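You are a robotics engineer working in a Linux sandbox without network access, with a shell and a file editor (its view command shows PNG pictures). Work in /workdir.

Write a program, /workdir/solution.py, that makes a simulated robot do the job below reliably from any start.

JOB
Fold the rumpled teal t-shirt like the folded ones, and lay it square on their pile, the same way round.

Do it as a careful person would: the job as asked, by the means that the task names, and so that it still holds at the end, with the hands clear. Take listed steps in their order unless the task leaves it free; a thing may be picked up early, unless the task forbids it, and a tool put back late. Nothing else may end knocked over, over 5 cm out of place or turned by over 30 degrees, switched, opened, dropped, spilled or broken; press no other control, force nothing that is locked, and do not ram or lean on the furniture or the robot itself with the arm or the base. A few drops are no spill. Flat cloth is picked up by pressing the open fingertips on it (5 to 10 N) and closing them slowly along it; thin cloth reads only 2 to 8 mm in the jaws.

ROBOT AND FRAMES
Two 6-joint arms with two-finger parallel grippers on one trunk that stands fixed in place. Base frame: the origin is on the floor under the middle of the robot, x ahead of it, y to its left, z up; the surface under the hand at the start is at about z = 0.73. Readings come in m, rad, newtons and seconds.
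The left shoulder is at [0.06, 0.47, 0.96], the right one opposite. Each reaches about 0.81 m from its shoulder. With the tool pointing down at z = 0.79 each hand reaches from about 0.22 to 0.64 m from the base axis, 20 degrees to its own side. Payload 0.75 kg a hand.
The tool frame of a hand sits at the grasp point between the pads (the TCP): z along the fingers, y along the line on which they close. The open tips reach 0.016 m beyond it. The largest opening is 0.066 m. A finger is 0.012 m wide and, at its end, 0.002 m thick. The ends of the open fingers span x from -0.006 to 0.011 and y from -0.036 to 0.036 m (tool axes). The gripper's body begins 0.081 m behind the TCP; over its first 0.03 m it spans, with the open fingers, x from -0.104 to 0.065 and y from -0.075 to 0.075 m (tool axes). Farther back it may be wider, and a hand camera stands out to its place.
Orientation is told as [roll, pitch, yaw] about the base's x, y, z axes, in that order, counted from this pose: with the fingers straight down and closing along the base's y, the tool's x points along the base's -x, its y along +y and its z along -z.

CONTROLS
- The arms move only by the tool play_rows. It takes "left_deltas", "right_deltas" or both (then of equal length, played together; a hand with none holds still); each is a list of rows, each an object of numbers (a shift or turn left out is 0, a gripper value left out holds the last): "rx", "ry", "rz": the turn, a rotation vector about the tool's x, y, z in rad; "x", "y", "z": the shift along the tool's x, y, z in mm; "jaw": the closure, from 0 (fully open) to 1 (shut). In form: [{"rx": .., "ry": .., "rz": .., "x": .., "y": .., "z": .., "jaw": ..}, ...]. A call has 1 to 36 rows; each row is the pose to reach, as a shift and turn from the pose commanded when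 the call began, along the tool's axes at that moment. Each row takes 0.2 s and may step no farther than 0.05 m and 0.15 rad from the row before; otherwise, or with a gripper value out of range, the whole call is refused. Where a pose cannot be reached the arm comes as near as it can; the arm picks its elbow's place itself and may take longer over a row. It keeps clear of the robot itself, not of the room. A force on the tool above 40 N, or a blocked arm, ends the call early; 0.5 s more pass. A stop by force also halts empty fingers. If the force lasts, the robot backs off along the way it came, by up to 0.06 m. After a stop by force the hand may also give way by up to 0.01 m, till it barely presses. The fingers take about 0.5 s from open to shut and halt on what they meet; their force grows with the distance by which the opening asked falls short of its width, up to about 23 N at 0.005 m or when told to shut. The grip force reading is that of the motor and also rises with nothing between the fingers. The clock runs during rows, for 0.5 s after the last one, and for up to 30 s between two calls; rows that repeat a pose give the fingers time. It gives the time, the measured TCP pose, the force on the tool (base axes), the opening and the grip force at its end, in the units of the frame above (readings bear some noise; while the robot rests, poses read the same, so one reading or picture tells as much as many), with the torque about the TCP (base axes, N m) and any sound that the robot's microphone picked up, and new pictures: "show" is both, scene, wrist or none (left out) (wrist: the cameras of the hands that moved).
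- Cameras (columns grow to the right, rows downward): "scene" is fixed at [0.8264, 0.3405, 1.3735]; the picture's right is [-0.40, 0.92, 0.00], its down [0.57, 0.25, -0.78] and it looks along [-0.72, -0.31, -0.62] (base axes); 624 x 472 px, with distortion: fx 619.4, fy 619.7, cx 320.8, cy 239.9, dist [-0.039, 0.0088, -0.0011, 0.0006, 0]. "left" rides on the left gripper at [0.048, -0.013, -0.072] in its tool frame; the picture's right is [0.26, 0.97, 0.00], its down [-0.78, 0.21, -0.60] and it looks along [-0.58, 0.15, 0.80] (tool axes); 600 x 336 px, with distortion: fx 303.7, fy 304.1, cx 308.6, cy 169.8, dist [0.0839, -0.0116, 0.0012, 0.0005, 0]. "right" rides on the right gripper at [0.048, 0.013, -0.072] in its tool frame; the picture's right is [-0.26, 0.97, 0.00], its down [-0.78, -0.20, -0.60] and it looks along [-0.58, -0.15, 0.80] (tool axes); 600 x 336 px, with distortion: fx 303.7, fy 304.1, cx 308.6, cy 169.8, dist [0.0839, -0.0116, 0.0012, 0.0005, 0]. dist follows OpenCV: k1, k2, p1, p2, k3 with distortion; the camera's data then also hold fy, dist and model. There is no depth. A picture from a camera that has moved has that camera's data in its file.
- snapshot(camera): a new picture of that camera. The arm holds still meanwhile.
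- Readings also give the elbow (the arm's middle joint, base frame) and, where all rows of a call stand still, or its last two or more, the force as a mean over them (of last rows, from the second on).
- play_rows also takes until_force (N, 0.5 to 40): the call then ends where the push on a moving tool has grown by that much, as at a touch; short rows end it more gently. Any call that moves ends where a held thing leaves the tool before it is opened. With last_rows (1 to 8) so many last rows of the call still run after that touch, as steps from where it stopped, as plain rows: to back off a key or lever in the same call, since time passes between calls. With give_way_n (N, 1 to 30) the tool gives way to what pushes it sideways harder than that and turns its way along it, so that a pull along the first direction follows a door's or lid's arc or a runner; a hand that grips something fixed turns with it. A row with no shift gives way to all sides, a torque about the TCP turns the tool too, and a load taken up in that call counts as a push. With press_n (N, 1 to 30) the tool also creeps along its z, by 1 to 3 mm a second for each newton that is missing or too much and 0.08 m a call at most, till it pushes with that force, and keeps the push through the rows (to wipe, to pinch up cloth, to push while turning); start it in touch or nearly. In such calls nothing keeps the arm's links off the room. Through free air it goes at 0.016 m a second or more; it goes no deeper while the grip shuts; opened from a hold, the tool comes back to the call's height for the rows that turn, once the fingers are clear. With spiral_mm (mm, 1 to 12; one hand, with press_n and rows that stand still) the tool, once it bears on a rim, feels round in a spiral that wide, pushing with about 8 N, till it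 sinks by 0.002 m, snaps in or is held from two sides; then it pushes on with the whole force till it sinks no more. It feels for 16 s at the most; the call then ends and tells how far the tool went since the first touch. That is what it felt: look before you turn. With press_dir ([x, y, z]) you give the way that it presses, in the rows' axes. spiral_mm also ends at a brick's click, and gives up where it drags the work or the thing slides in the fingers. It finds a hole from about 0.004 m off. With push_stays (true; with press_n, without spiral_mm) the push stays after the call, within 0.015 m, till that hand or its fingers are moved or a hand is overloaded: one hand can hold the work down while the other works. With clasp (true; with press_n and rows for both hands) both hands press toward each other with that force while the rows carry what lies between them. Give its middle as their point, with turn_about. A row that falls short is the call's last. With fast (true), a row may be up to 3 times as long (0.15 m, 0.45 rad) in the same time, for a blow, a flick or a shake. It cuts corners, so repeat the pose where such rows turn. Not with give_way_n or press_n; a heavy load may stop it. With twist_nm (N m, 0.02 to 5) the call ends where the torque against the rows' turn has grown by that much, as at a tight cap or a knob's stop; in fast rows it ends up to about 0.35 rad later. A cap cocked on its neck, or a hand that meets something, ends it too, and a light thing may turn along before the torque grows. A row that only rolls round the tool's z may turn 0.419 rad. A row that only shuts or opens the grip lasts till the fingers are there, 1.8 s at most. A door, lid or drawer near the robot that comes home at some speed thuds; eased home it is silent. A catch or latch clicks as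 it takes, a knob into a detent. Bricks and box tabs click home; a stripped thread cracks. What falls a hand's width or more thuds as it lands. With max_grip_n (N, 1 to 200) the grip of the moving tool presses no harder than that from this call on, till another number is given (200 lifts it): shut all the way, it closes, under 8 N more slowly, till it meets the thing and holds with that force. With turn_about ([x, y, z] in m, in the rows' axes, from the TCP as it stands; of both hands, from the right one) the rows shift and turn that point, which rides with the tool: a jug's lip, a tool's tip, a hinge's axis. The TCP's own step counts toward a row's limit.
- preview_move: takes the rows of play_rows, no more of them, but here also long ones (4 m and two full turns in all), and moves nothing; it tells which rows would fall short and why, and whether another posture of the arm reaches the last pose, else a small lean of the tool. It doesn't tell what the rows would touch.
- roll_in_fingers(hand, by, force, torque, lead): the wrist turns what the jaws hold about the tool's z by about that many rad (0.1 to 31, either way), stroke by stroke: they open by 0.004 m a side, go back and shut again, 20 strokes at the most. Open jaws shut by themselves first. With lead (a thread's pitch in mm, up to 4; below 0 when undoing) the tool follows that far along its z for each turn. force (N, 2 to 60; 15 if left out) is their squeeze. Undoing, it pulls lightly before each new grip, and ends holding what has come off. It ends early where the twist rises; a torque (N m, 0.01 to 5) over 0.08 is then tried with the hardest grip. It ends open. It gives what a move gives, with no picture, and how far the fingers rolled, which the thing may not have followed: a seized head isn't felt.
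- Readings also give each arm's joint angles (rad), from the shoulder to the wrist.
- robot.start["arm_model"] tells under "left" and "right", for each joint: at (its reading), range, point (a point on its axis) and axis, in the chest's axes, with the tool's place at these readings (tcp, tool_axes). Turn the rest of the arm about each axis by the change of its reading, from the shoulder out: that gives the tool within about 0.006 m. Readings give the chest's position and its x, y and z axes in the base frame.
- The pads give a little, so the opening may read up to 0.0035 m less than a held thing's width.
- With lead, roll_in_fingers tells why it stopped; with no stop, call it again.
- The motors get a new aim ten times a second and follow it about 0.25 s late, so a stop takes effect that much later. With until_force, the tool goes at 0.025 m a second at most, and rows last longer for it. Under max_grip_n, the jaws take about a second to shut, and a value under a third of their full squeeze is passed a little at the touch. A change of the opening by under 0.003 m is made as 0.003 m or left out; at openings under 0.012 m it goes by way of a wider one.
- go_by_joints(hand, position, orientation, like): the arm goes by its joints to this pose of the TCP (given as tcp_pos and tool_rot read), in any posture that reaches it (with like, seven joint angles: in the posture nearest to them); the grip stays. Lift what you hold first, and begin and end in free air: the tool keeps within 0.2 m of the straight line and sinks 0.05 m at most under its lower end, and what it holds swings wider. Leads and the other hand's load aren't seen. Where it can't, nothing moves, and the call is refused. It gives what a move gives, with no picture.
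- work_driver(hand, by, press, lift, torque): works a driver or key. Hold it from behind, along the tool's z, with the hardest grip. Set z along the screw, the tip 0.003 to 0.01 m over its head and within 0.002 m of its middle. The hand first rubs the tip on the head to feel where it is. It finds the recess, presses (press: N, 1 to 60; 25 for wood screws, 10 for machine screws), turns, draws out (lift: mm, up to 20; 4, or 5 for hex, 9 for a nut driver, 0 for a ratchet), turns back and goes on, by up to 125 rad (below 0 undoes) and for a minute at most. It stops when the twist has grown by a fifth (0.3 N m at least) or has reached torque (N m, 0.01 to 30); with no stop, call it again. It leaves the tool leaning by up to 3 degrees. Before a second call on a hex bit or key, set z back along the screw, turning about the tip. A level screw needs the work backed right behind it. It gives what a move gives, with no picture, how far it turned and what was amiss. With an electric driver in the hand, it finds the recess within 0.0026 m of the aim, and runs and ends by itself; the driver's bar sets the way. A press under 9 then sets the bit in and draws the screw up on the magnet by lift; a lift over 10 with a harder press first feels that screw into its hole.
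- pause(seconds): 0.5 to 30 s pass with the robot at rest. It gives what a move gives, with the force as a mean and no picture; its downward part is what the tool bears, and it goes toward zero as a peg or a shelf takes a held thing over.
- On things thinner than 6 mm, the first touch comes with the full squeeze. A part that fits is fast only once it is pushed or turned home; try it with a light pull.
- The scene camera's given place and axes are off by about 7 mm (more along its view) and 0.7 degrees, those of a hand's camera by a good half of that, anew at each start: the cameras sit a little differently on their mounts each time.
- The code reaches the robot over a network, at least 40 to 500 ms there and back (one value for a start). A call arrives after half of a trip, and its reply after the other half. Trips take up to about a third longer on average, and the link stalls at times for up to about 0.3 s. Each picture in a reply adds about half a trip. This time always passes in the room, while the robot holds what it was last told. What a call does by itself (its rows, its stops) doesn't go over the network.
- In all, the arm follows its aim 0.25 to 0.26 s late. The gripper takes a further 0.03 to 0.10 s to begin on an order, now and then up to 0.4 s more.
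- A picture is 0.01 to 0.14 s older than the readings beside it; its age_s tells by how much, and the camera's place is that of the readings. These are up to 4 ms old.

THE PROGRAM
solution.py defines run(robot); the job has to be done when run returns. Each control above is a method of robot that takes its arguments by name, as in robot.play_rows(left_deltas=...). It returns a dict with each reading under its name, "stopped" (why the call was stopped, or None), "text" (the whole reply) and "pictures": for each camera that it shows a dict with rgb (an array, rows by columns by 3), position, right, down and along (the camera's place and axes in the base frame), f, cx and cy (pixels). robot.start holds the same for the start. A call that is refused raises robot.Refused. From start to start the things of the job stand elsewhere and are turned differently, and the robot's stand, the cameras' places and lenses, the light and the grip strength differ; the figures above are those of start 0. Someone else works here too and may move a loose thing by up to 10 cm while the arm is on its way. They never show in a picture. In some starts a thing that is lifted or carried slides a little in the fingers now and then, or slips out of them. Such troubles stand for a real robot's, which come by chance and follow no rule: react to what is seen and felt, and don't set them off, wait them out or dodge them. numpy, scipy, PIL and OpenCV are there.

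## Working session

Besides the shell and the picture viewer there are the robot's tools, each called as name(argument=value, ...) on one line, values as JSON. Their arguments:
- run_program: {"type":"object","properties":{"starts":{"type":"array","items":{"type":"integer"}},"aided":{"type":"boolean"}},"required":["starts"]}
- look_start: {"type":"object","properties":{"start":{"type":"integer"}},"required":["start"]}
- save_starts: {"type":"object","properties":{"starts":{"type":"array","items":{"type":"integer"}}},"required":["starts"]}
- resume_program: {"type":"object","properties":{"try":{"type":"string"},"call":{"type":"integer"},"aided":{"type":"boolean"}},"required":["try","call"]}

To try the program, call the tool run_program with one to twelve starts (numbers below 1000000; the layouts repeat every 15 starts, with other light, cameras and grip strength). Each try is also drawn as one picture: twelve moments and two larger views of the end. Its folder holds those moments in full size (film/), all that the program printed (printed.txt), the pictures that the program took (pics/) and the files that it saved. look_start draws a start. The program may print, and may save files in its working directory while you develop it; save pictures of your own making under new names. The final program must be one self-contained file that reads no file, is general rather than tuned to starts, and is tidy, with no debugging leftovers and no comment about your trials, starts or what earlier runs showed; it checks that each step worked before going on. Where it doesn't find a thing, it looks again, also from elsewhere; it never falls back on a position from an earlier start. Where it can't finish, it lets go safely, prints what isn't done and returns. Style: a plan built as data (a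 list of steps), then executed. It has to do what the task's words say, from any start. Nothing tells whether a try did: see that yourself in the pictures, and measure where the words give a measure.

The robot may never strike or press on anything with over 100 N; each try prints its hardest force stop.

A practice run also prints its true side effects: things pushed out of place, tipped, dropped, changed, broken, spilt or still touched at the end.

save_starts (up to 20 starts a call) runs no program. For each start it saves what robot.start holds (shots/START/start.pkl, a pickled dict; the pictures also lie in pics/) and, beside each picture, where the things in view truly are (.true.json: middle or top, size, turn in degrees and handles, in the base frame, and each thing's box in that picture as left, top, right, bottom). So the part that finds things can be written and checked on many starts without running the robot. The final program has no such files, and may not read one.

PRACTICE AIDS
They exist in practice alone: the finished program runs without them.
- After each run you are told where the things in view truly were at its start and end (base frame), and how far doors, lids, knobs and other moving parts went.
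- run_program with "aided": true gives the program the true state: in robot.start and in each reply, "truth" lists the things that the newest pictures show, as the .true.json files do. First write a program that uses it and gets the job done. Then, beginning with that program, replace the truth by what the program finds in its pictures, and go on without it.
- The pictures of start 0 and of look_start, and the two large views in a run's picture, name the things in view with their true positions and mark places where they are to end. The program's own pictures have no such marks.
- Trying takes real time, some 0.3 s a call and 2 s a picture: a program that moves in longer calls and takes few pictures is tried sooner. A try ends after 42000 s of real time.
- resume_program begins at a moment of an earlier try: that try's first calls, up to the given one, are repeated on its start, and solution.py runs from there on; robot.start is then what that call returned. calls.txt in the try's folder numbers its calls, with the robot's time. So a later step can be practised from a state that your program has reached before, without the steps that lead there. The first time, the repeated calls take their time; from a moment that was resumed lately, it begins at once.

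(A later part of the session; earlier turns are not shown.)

View /workdir/viz/a.png

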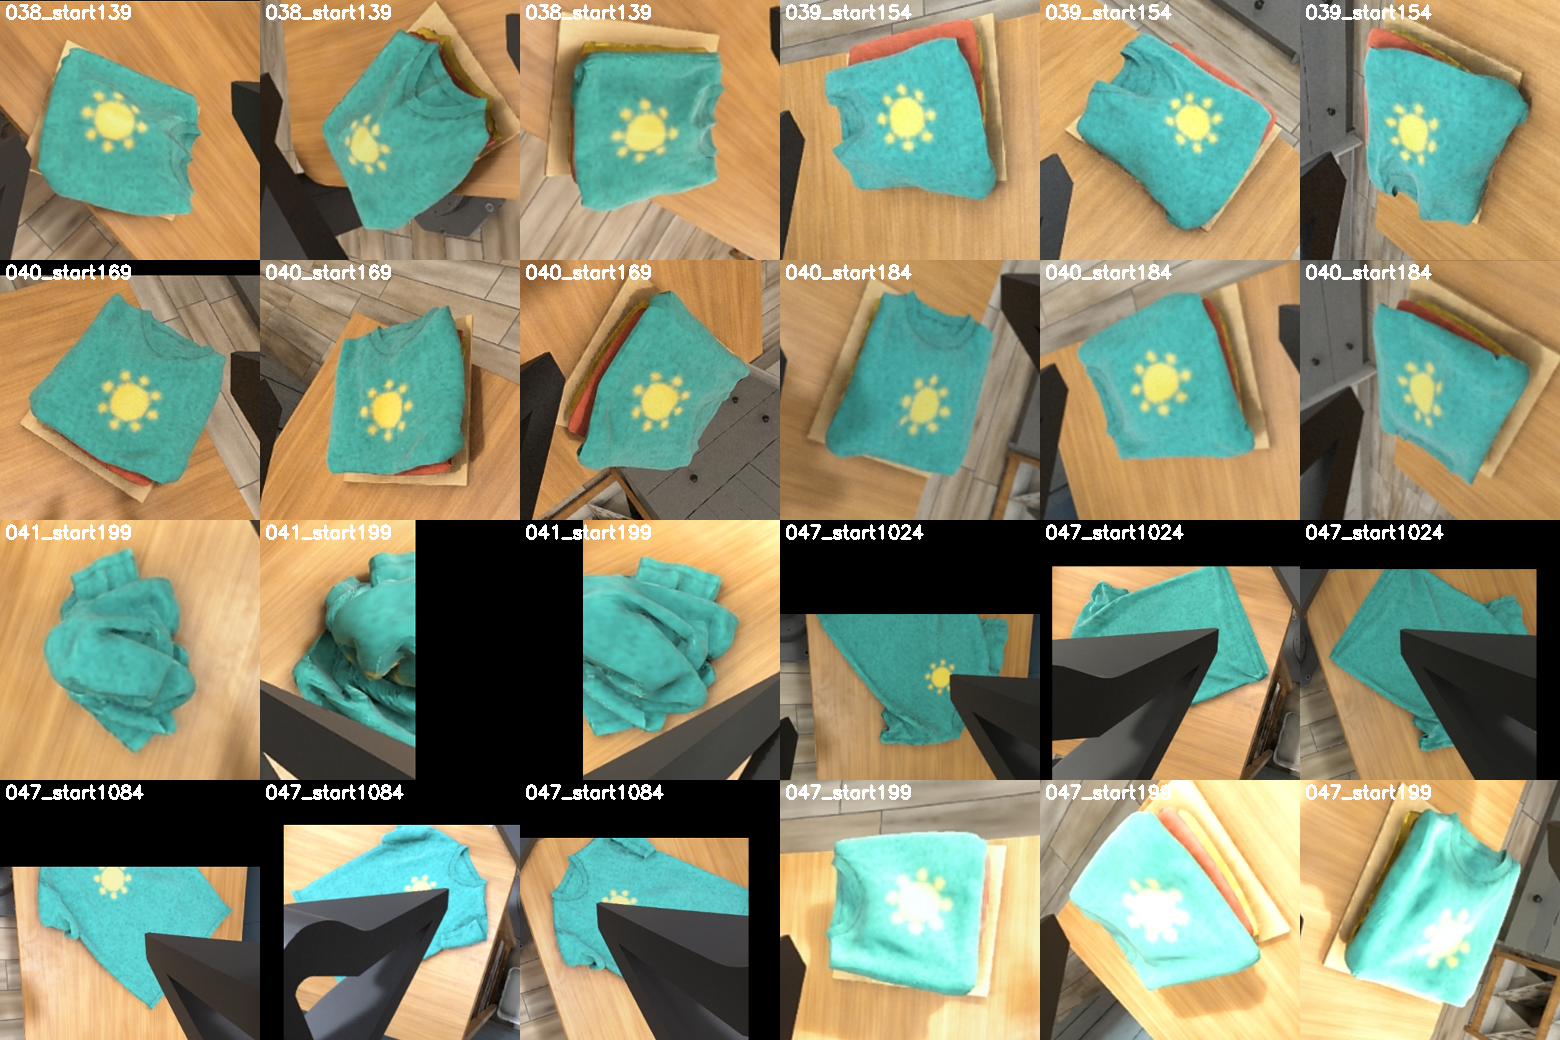

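```bash
cd /workdir; cat dev/g1.py; cat src/p1_arm.py
```

```text
# synthetic pipeline through the planner
exec(open('/workdir/dev/f0.py').read())
sys.path.insert(0,'/workdir/dev'); from dry import Fake
def synth(poly,emblem=None,z=0.735):
    c=_Cloth.__new__(_Cloth); g=CLOTH_GRID; i=(np.array(poly)-g.low)/g.cell
    m=cv2.fillPoly(np.zeros(g.shape,np.uint8),[np.round(np.stack([i.imag,i.real],1)).astype(np.int32)],1)>0
    c.mask=c.firm=m; c.area=m.sum()*4e-6; c.whole=True; c.middle=g.points[m].mean(); c.depth=g.depth(m); c.outline=evenly(g.place_of(outline_of(m))); c.emblem=emblem; c.z=z
    return c
_Cloth.has_moved=lambda s,*v:False
def shirt(hem,way,cut=0):
    h=np.array([cut+0.159j,0.29+0.159j,0.27+0.21j,0.34+0.24j,0.395+0.15j,0.43+0.055j,0.42])-cut
    return hem+way*np.r_[h,h.conj()[::-1]]
T=[]; FS=first_slide
if os.environ.get('SL'): SLANTS=np.radians(eval(os.environ['SL']))
R=[r for r in runs('011') if len(sys.argv)<2 or r[-3:] in sys.argv[1:]]
for r in R:
    log,arms,views=load(r); S=state(r); V=views(4,5,6)
    f=Fake(globals(),log[0]); job=Job(f); job.table=S['table']; job.pile=job.home=Folded(*S['pile']); job.board=job.board_home=Folded(job.pile.middle+job.pile.collar*(0.005+0.005j),job.pile.collar,0.21,0.25,0.738); job.views_from(OVERVIEWS[-1:])
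    for a in job.arms: a.walls=far_edges(job.table)
    job.cloth=Cloth(V,0.75); t0=time.time(); job.rim_reach; print('rim %.0fs '%(time.time()-t0),end='')
    t=Tile(V,0.52-0.08j,0.52,0.73,380,r[-3:]); t.line(ROOM_GRID.place_of(outline_of(job.room()>0)),(255,255,255),True)
    M=[]; P=job.pinch; CA=job.carry
    def perform(move,*a,**k): M.append(move); print('  %.1f+%.0f'%(move.effort,move.drawback),'(%.0fs)'%(time.time()-t0),end=''); P(move._replace(effort=0),*a,**k)
    def carry(*a,**k): CA(*a,**k); job.views_from(OVERVIEWS)
    job.pinch=perform; job.carry=carry; print(r[-3:],'eff %.1f'%job.pinch_effort(*job.cloth.tips(0.024),LOOSE),end='')
    def frame():
        h,p=M[-1].holds[-1],M[-1].holds[-2]; return h.middle,unit(p.middle-h.middle),h.line
    def setf(hem,way,cut=0,col=(0,0,255)):
        p=shirt(hem,way,cut); job.cloth=synth(p,hem+way*(0.284-cut)); t.line(p,col,True); return Front(job.cloth,hem+way*(0.43-cut),way)
    if not job.is_at_hand():
        t0=time.time(); tips=job.cloth.tips(0.024); job.fetch(); a,b=M[-1].holds[0].middle,M[-1].holds[-1].middle; t.line([a,b],(0,255,255)); o=max(tips,key=lambda p:abs(p-a))
        if abs(o-b)>0.44: o=b+0.44*unit(o-b)
        job.cloth=synth([b,(o+b)/2+0.2j*(o-b),o,(o+b)/2-0.2j*(o-b)])
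    t0=time.time(); job.shake_out(); m,a,l=frame(); t.line(m+a*np.array([0.22j,-0.22j,0.25-0.16j,0.25+0.16j]),(0,0,0),True)
    job.hem=m+a*np.array([0.25-0.159j,0.25+0.159j]); job.cloth.emblem=None; hem=job.hem; job.cloth=synth(m+a*np.array([0.22j,-0.22j,0.27-0.1j,0.15+0.1j])); t0=time.time(); job.turn_out(); job.hem=hem
    t0=time.time(); job.lay_flat(); m,a,l=frame(); job.front=setf(m,a)
    t0=time.time(); job.halve(); m,a,l=frame(); job.half=setf(m-0.02*a,a,0.2,(0,255,0)); t.dot([flat(tip_of(x,M[-1].holds[-1])) for x in job.arms],(0,255,0))
    rnd=np.random.default_rng(1); SL=job.slide; last=[None]
    def slide(sl,mv):
        e=sl.board
        last[0]=e._replace(middle=e.middle+0.004*complex(*rnd.normal(size=2)),collar=e.collar*np.exp(0.04j*rnd.normal())); t.line(mv.holds,(255,0,255) if job.on_pile else (255,255,0))
        print(' [%s%.0f%s %.2f,%.2f %.0f]'%('PD'[sl.touch is DRAG]+next(iter(mv.poses[0])).name[0],mv.effort,'*'*len(job.shunned),e.middle.real,e.middle.imag,np.degrees(np.angle(e.collar))),end=''); job.shunned.clear(); SL(sl,mv)
    def measure(near,collar=None):
        if last[0]: job.pile,job.board=carried(job.pile,job.board,last[0]),last[0]
        job.views_from(OVERVIEWS[-1:])
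    NS=job.next_slide
    def ns(goal,gain=0,cloth=()):
        if gain: print(' <%.0f %.2f,%.2f %.0f>'%(gain,goal.middle.real,goal.middle.imag,np.degrees(np.angle(goal.collar))),end='')
        return NS(goal,gain,cloth)
    job.next_slide=ns
    job.slide=slide; job.measure_pile=measure; print('\n    ',end='')
    job.draw_pile(); st=job.pile; t.line(box(st),(0,128,255),True); t.line([st.middle,st.middle+0.1*st.collar],(0,128,255))
    print(' clear %.3f'%beyond(st,job.cloth.outline).min(),end='')
    t0=time.time(); job.stack()
    for arm,col in zip(job.arms,((255,0,0),(0,0,255))): t.dot([flat(tip_of(arm,M[-1].holds[k])) for k in (0,-1)],col)
    h=M[-1].holds[-1]; side=int(np.sign(((h.middle-st.middle)/st.collar).imag)); job.loose=-side
    job.cloth=synth(shirt(st.middle+st.collar*(-0.116+0.038j*side),st.collar,0.2),st.middle+st.collar*(-0.03+0.038j*side)); job.on_pile=True; t0=time.time(); job.tuck(); job.cloth=synth(box(st._replace(width=0.185,length=0.22)),st.middle+st.collar*-0.03); job.package=job.cloth.folded(st.collar*np.exp(0.01j))._replace(collar=st.collar*np.exp(0.1j)); job.pat(); job.stack()
    print('\n    ',end=''); job.return_pile(); print(' home',job.is_pile_home(),'%.3f'%abs(job.board.middle-job.board_home.middle),end=''); print('  bad',f.bad,'t',round(f.t),'mem',__import__('resource').getrusage(0).ru_maxrss//1024,flush=True); T.append(t)
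sheet(T,4,os.environ.get('OUT','a'))
"""Fold the teal t-shirt like the ones on the pile and lay it square on top of them.

The arms are first calibrated against the grain of the table. The shirt is shaken out, laid flat by
its hem and halved; its sides are folded under as it is laid on the pile. That takes both hands, so
the pile is drawn within their reach on its board and slid back afterwards. After every step the
robot looks at the shirt and goes on from the furthest step of PLAN whose result it sees.

Points on the table are complex numbers x + iy in the base frame; a direction is one of length 1.
"""
from collections import namedtuple
from functools import cached_property, partial, reduce
from itertools import islice

import cv2
import numpy as np
from scipy.ndimage import map_coordinates
from scipy.spatial.transform import Rotation

TABLE_Z = 0.73
UP = np.array([0.0, 0.0, 1.0])


class Setback(Exception):
    """A step did not work out."""


class OutOfReach(Setback):
    """A step cannot be done where the shirt lies now."""


# ---------------------------------------------------------------- geometry

def at(point, z):
    point = np.asarray(point)
    return np.stack(np.broadcast_arrays(point.real, point.imag, z), -1).astype(float)


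def flat(position):
    return position[..., 0] + 1j * position[..., 1]


def unit(vector):
    return vector / (np.abs(vector) + 1e-12)


def turn(vector):
    return Rotation.from_rotvec(vector).as_matrix()


def turn_between(first, second):
    """The rotation vector, in the axes of `first`, that leads to `second`."""
    return Rotation.from_matrix(first.T @ second).as_rotvec()


def excess(value):
    return np.maximum(value, 0.0) ** 2


def fan(most, count):
    return np.linspace(-most, most, count)


FINGERS_DOWN = np.diag([-1.0, 1.0, -1.0])


def tool_axes(yaw, pitch=0.0, roll=0.0):
    """The hand's camera faces `yaw`; the fingers lean ahead by `pitch` and to the left by `roll`."""
    angles = np.stack(np.broadcast_arrays(yaw, -np.asarray(pitch), roll), -1)
    matrices = Rotation.from_euler("ZYX", angles.reshape(-1, 3)).as_matrix()
    return matrices.reshape(angles.shape[:-1] + (3, 3)) @ FINGERS_DOWN


# ---------------------------------------------------------------- arms

ELBOW = np.array([0.0596, 0.0, 0.3])
UPPER_ARM, ELBOW_OFFSET = np.linalg.norm(ELBOW), np.arctan2(ELBOW[0], ELBOW[2])
FOREARM, HAND, FINGERTIP, JAW_SPAN = 0.3, 0.2, 0.016, 0.066
WRIST_REACH, FULL_STRETCH = 0.58, 0.598
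STAND_FRONT, STAND_TOP = 0.175, 0.85
GRIPPER_BODY = np.array([(x, side * y, z) for side in (1, -1) for x, y, z in (
    (0.068, 0.03, -0.081), (0.03, 0.075, -0.081), (-0.03, 0.075, -0.081), (-0.104, 0.03, -0.081),
    (-0.118, 0.02, -0.12), (0.07, 0.02, -0.12), (0.0, 0.055, -0.04), (0.0, 0.04, -HAND))])
# Expected size of an arm's errors: joint offsets, shift and tilt of its base, shift and turn of its camera.
ERROR_SIZES = np.array([0.01, 0.01, 0.012, 0.04, 0.04, 0.07] + [0.004, 0.004, 0.012, 0.004, 0.004]
                       + [0.004] * 3 + [0.007] * 3)
ARM_ERRORS = 11

Pose = namedtuple("Pose", "position axes")


class Wall(namedtuple("Wall", "point outward")):
    """An edge of the table beyond which other furniture may stand."""

    def beyond(self, points):
        return ((points - self.point) / self.outward).real


def gripper_body(position, axes):
    return position[..., None, :] + GRIPPER_BODY @ np.swapaxes(axes, -1, -2)


class Arm:
    """Kinematics of one arm, and the difference between where it reads and where it truly is."""

    def __init__(self, name, side):
        self.name, self.side = name, side
        self.shoulder = np.array([0.06, 0.47 * side, 0.96])
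        self.errors = np.zeros(len(ERROR_SIZES))
        self.opening, self.walls = JAW_SPAN, []
        self.read = self.angles = self.width = self.command = self.goal = self.trim = self.fingers = None

    def take_reading(self, reply):
        axes = Rotation.from_euler("xyz", reply[f"{self.name}_tool_rot"]).as_matrix() @ FINGERS_DOWN
        self.read = Pose(np.array(reply[f"{self.name}_tcp_pos"]), axes)
        self.angles = np.delete(reply[f"{self.name}_joint angles"], 2)
        self.angles[[0, 3, 5]] *= -self.side
        self.width = reply[f"{self.name}_gripper_width"]

    def stay(self):
        """Take the place where the hand has come to rest as the one commanded."""
        self.command, self.goal, self.trim = self.read, self.pose(), np.zeros(3)

    def settle(self):
        """From now on make up for how far the hand rests from its goal; False if that is too far."""
        miss = self.goal.position - self.pose().position
        close = np.linalg.norm(miss) < 0.035
        self.trim = self.trim + close * miss
        return close

    def links(self, angles):
        """A point on each joint's axis, that axis, and the pose of the tool."""
        position, axes, points, hinges = self.shoulder, np.eye(3), [], []
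        for angle, hinge, link in zip(angles, np.eye(3)[[2, 1, 1, 2, 1, 2]],
                                      (0 * UP, ELBOW, FOREARM * UP, 0 * UP, 0 * UP, HAND * UP)):
            points.append(position)
            hinges.append(axes @ hinge)
            axes = axes @ turn(angle * hinge)
            position = position + axes @ link
        return np.array(points), np.array(hinges), Pose(position, axes)

    def solve(self, position, axes):
        """Joint angles for any number of poses, and the distance of the wrist from the shoulder."""
        wrist = position - HAND * axes[..., 2] - self.shoulder
        distance = np.linalg.norm(wrist, axis=-1)
        swing = np.angle(flat(wrist))
        bend = np.arccos(np.clip((distance ** 2 - UPPER_ARM ** 2 - FOREARM ** 2) / (2 * UPPER_ARM * FOREARM), -1, 1))
        lean = np.arctan2(np.abs(flat(wrist)), wrist[..., 2]) - np.angle(UPPER_ARM + FOREARM * np.exp(1j * bend))
        out = np.exp(1j * swing)
        forearm = np.stack([at(out * np.cos(lean + bend), -np.sin(lean + bend)), at(1j * out, 0.0),
                            at(out * np.sin(lean + bend), np.cos(lean + bend))], -2)
        hand = forearm @ axes
        return np.stack([swing, lean - ELBOW_OFFSET, bend + ELBOW_OFFSET,
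                         np.arctan2(hand[..., 1, 2], hand[..., 0, 2]), np.arccos(np.clip(hand[..., 2, 2], -1, 1)),
                         np.arctan2(hand[..., 2, 1], -hand[..., 2, 0])], -1), distance

    def strain(self, position, axes, floor=TABLE_Z, pile=None):
        """Grows from 0 as the arm nears its limits, or the gripper the floor, the pile, the stand or a wall."""
        angles, distance = self.solve(position, axes)
        body = gripper_body(position, axes)
        if pile:
            floor = np.where(beyond(pile, flat(body).T).T < 0.02, pile.top - 0.005, floor)
        off_stand = np.minimum(np.maximum(body[..., 0] - STAND_FRONT, body[..., 2] - STAND_TOP).min(-1),
                               np.maximum(position[..., 0] - STAND_FRONT - 0.01, position[..., 2] - STAND_TOP))
        berth = np.interp(body[..., 2], (0.97, 1.0, 1.15, 1.25), (0.065, 0.0, 0.0, -0.3))
        walls = sum(excess((berth + wall.beyond(flat(body))).max(-1) / 0.012) for wall in self.walls)
        return (walls + excess((distance - WRIST_REACH) / 0.015) + excess((np.abs(angles[..., 0]) - 1.6) / 0.2)
                + excess((angles[..., 1] - 1.12) / 0.07)
                + excess((angles[..., 2] - 2.9) / 0.12) + excess((np.abs(angles[..., 3]) - 2.0) / 0.4)
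                + excess((angles[..., 4] - 2.0) / 0.12) + excess((0.45 - angles[..., 4]) / 0.2)
                + excess((np.abs(angles[..., 5]) - 2.8) / 0.15)
                + excess((floor + 0.03 - body[..., 2]).max(-1) / 0.012) + excess((0.037 - off_stand) / 0.01))

    def error_slope(self, angles, point):
        """How each of the errors shifts and turns something that rides on the hand at this point."""
        points, hinges, tool = self.links(angles)
        eye, zero = np.eye(3), np.zeros((3, 3))
        tilt = np.cross(eye[:2], point - at(0.4, TABLE_Z)).T
        return np.block([[np.cross(hinges, point - points).T, eye, tilt, tool.axes, zero],
                         [hinges.T, zero, eye[:, :2], zero, tool.axes]])

    def corrected(self, pose, angles, sign):
        twist = sign * self.error_slope(angles, pose.position)[:, :ARM_ERRORS] @ self.errors[:ARM_ERRORS]
        return Pose(pose.position + twist[:3], turn(twist[3:]) @ pose.axes)

    def pose(self):
        """Where the tool truly is."""
        return self.corrected(self.read, self.angles, 1)

    def aim(self, pose):
        """The pose to command so that the tool truly comes to this one, as far as the arm is long enough."""
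        position, axes = self.corrected(pose, self.solve(*pose)[0], -1)
        wrist = position + self.trim - HAND * axes[:, 2] - self.shoulder
        return Pose(position + self.trim - wrist * max(1 - FULL_STRETCH / np.linalg.norm(wrist), 0.0), axes)


# ---------------------------------------------------------------- motion

ROW_SHIFT, ROW_TURN, ROWS_PER_CALL, FAST_PACE = 0.045, 0.135, 36, 3

# Where the hands go next ({arm: Pose}), how wide they open on the way, and in how many rows at least.
Way = namedtuple("Way", "poses opening rows", defaults=(None, 1))


def rows_needed(first, second):
    return max(np.linalg.norm(second.position - first.position) / ROW_SHIFT,
               np.linalg.norm(turn_between(first.axes, second.axes)) / ROW_TURN)


def straight(_arm, start, end, share):
    return Pose(start.position + share * (end.position - start.position),
                start.axes @ turn(share * turn_between(start.axes, end.axes)))


def by_joints(arm, start, end, share):
    """Between two poses in free air; the hand does not dip on the way."""
    first, last = arm.solve(*start)[0], arm.solve(*end)[0]
    position, axes = arm.links(first + share * (last - first))[2]
    lowest = min(start.position[2] + share * (end.position[2] - start.position[2]), 1.0)
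    return Pose(position + max(lowest - position[2], 0.0) * UP, axes)


class Body:
    """Moves both arms through true poses and keeps their readings."""

    def __init__(self, robot):
        self.robot = robot
        self.arms = self.left, self.right = Arm("left", 1), Arm("right", -1)
        self.reply = robot.start
        for arm in self.arms:
            arm.take_reading(robot.start)
            arm.stay()

    def move(self, *ways, between=straight, show=None, **options):
        """Go through the ways; returns why the robot stopped early, or None."""
        arms = [arm for arm in self.arms if any(arm in way.poses for way in ways)]
        paths = {arm: [(arm.goal, arm.opening)] for arm in arms}
        pace = FAST_PACE if options.get("fast") else 1
        for way in ways:
            ends = {arm: (paths[arm][-1][0], way.poses.get(arm) or paths[arm][-1][0]) for arm in arms}
            samples = [[between(arm, *ends[arm], k / 8) for k in range(9)] for arm in arms]
            count = max(way.rows, int(np.ceil(8 / pace * max(rows_needed(*pair) for poses in samples
                                                             for pair in zip(poses, poses[1:])))))
            for arm in arms:
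                before = paths[arm][-1][1]
                after = way.opening if way.opening is not None and arm in way.poses else before
                paths[arm] += [(between(arm, *ends[arm], k / count), before + (after - before) * k / count)
                               for k in range(1, count + 1)]
        return self.play({arm: path[1:] for arm, path in paths.items()}, pace, show, **options)

    def play(self, paths, pace, show, **options):
        length = len(next(iter(paths.values())))
        for first in range(0, length, ROWS_PER_CALL):
            call = dict(options)
            if show and first + ROWS_PER_CALL >= length:
                call["show"] = show
            for arm, path in paths.items():
                call[f"{arm.name}_deltas"] = self.rows(arm, path[first:first + ROWS_PER_CALL], pace)
            self.reply = self.robot.play_rows(**call)
            for arm in self.arms:
                arm.take_reading(self.reply)
            short = [arm for arm in paths if any(key.startswith(f"{arm.name} hand out") for key in self.reply)]
            behind = max(np.linalg.norm(arm.read.position - arm.command.position) for arm in paths) > 0.04
            stopped = self.reply["stopped"] or ("a hand fell short" if short and behind else None)
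            for arm in paths if stopped else short:
                arm.stay()
            if stopped:
                return stopped
        return None

    @staticmethod
    def rows(arm, path, pace):
        origin, rows = arm.command, []
        for arm.goal, arm.opening in path:
            aim = arm.aim(arm.goal)
            arm.command = straight(arm, arm.command, aim, 1 / max(rows_needed(arm.command, aim) / (1.08 * pace), 1))
            numbers = [*1000 * origin.axes.T @ (arm.command.position - origin.position),
                       *turn_between(origin.axes, arm.command.axes), np.clip(1 - arm.opening / JAW_SPAN, 0, 1)]
            rows.append(dict(zip(("x", "y", "z", "rx", "ry", "rz", "jaw"), map(float, numbers))))
        return rows

    def views(self):
        """The hand cameras' pictures of the last reply."""
        pictures = self.reply.get("pictures") or {}
        return [View(arm, pictures[arm.name]) for arm in self.arms if arm.name in pictures]
```

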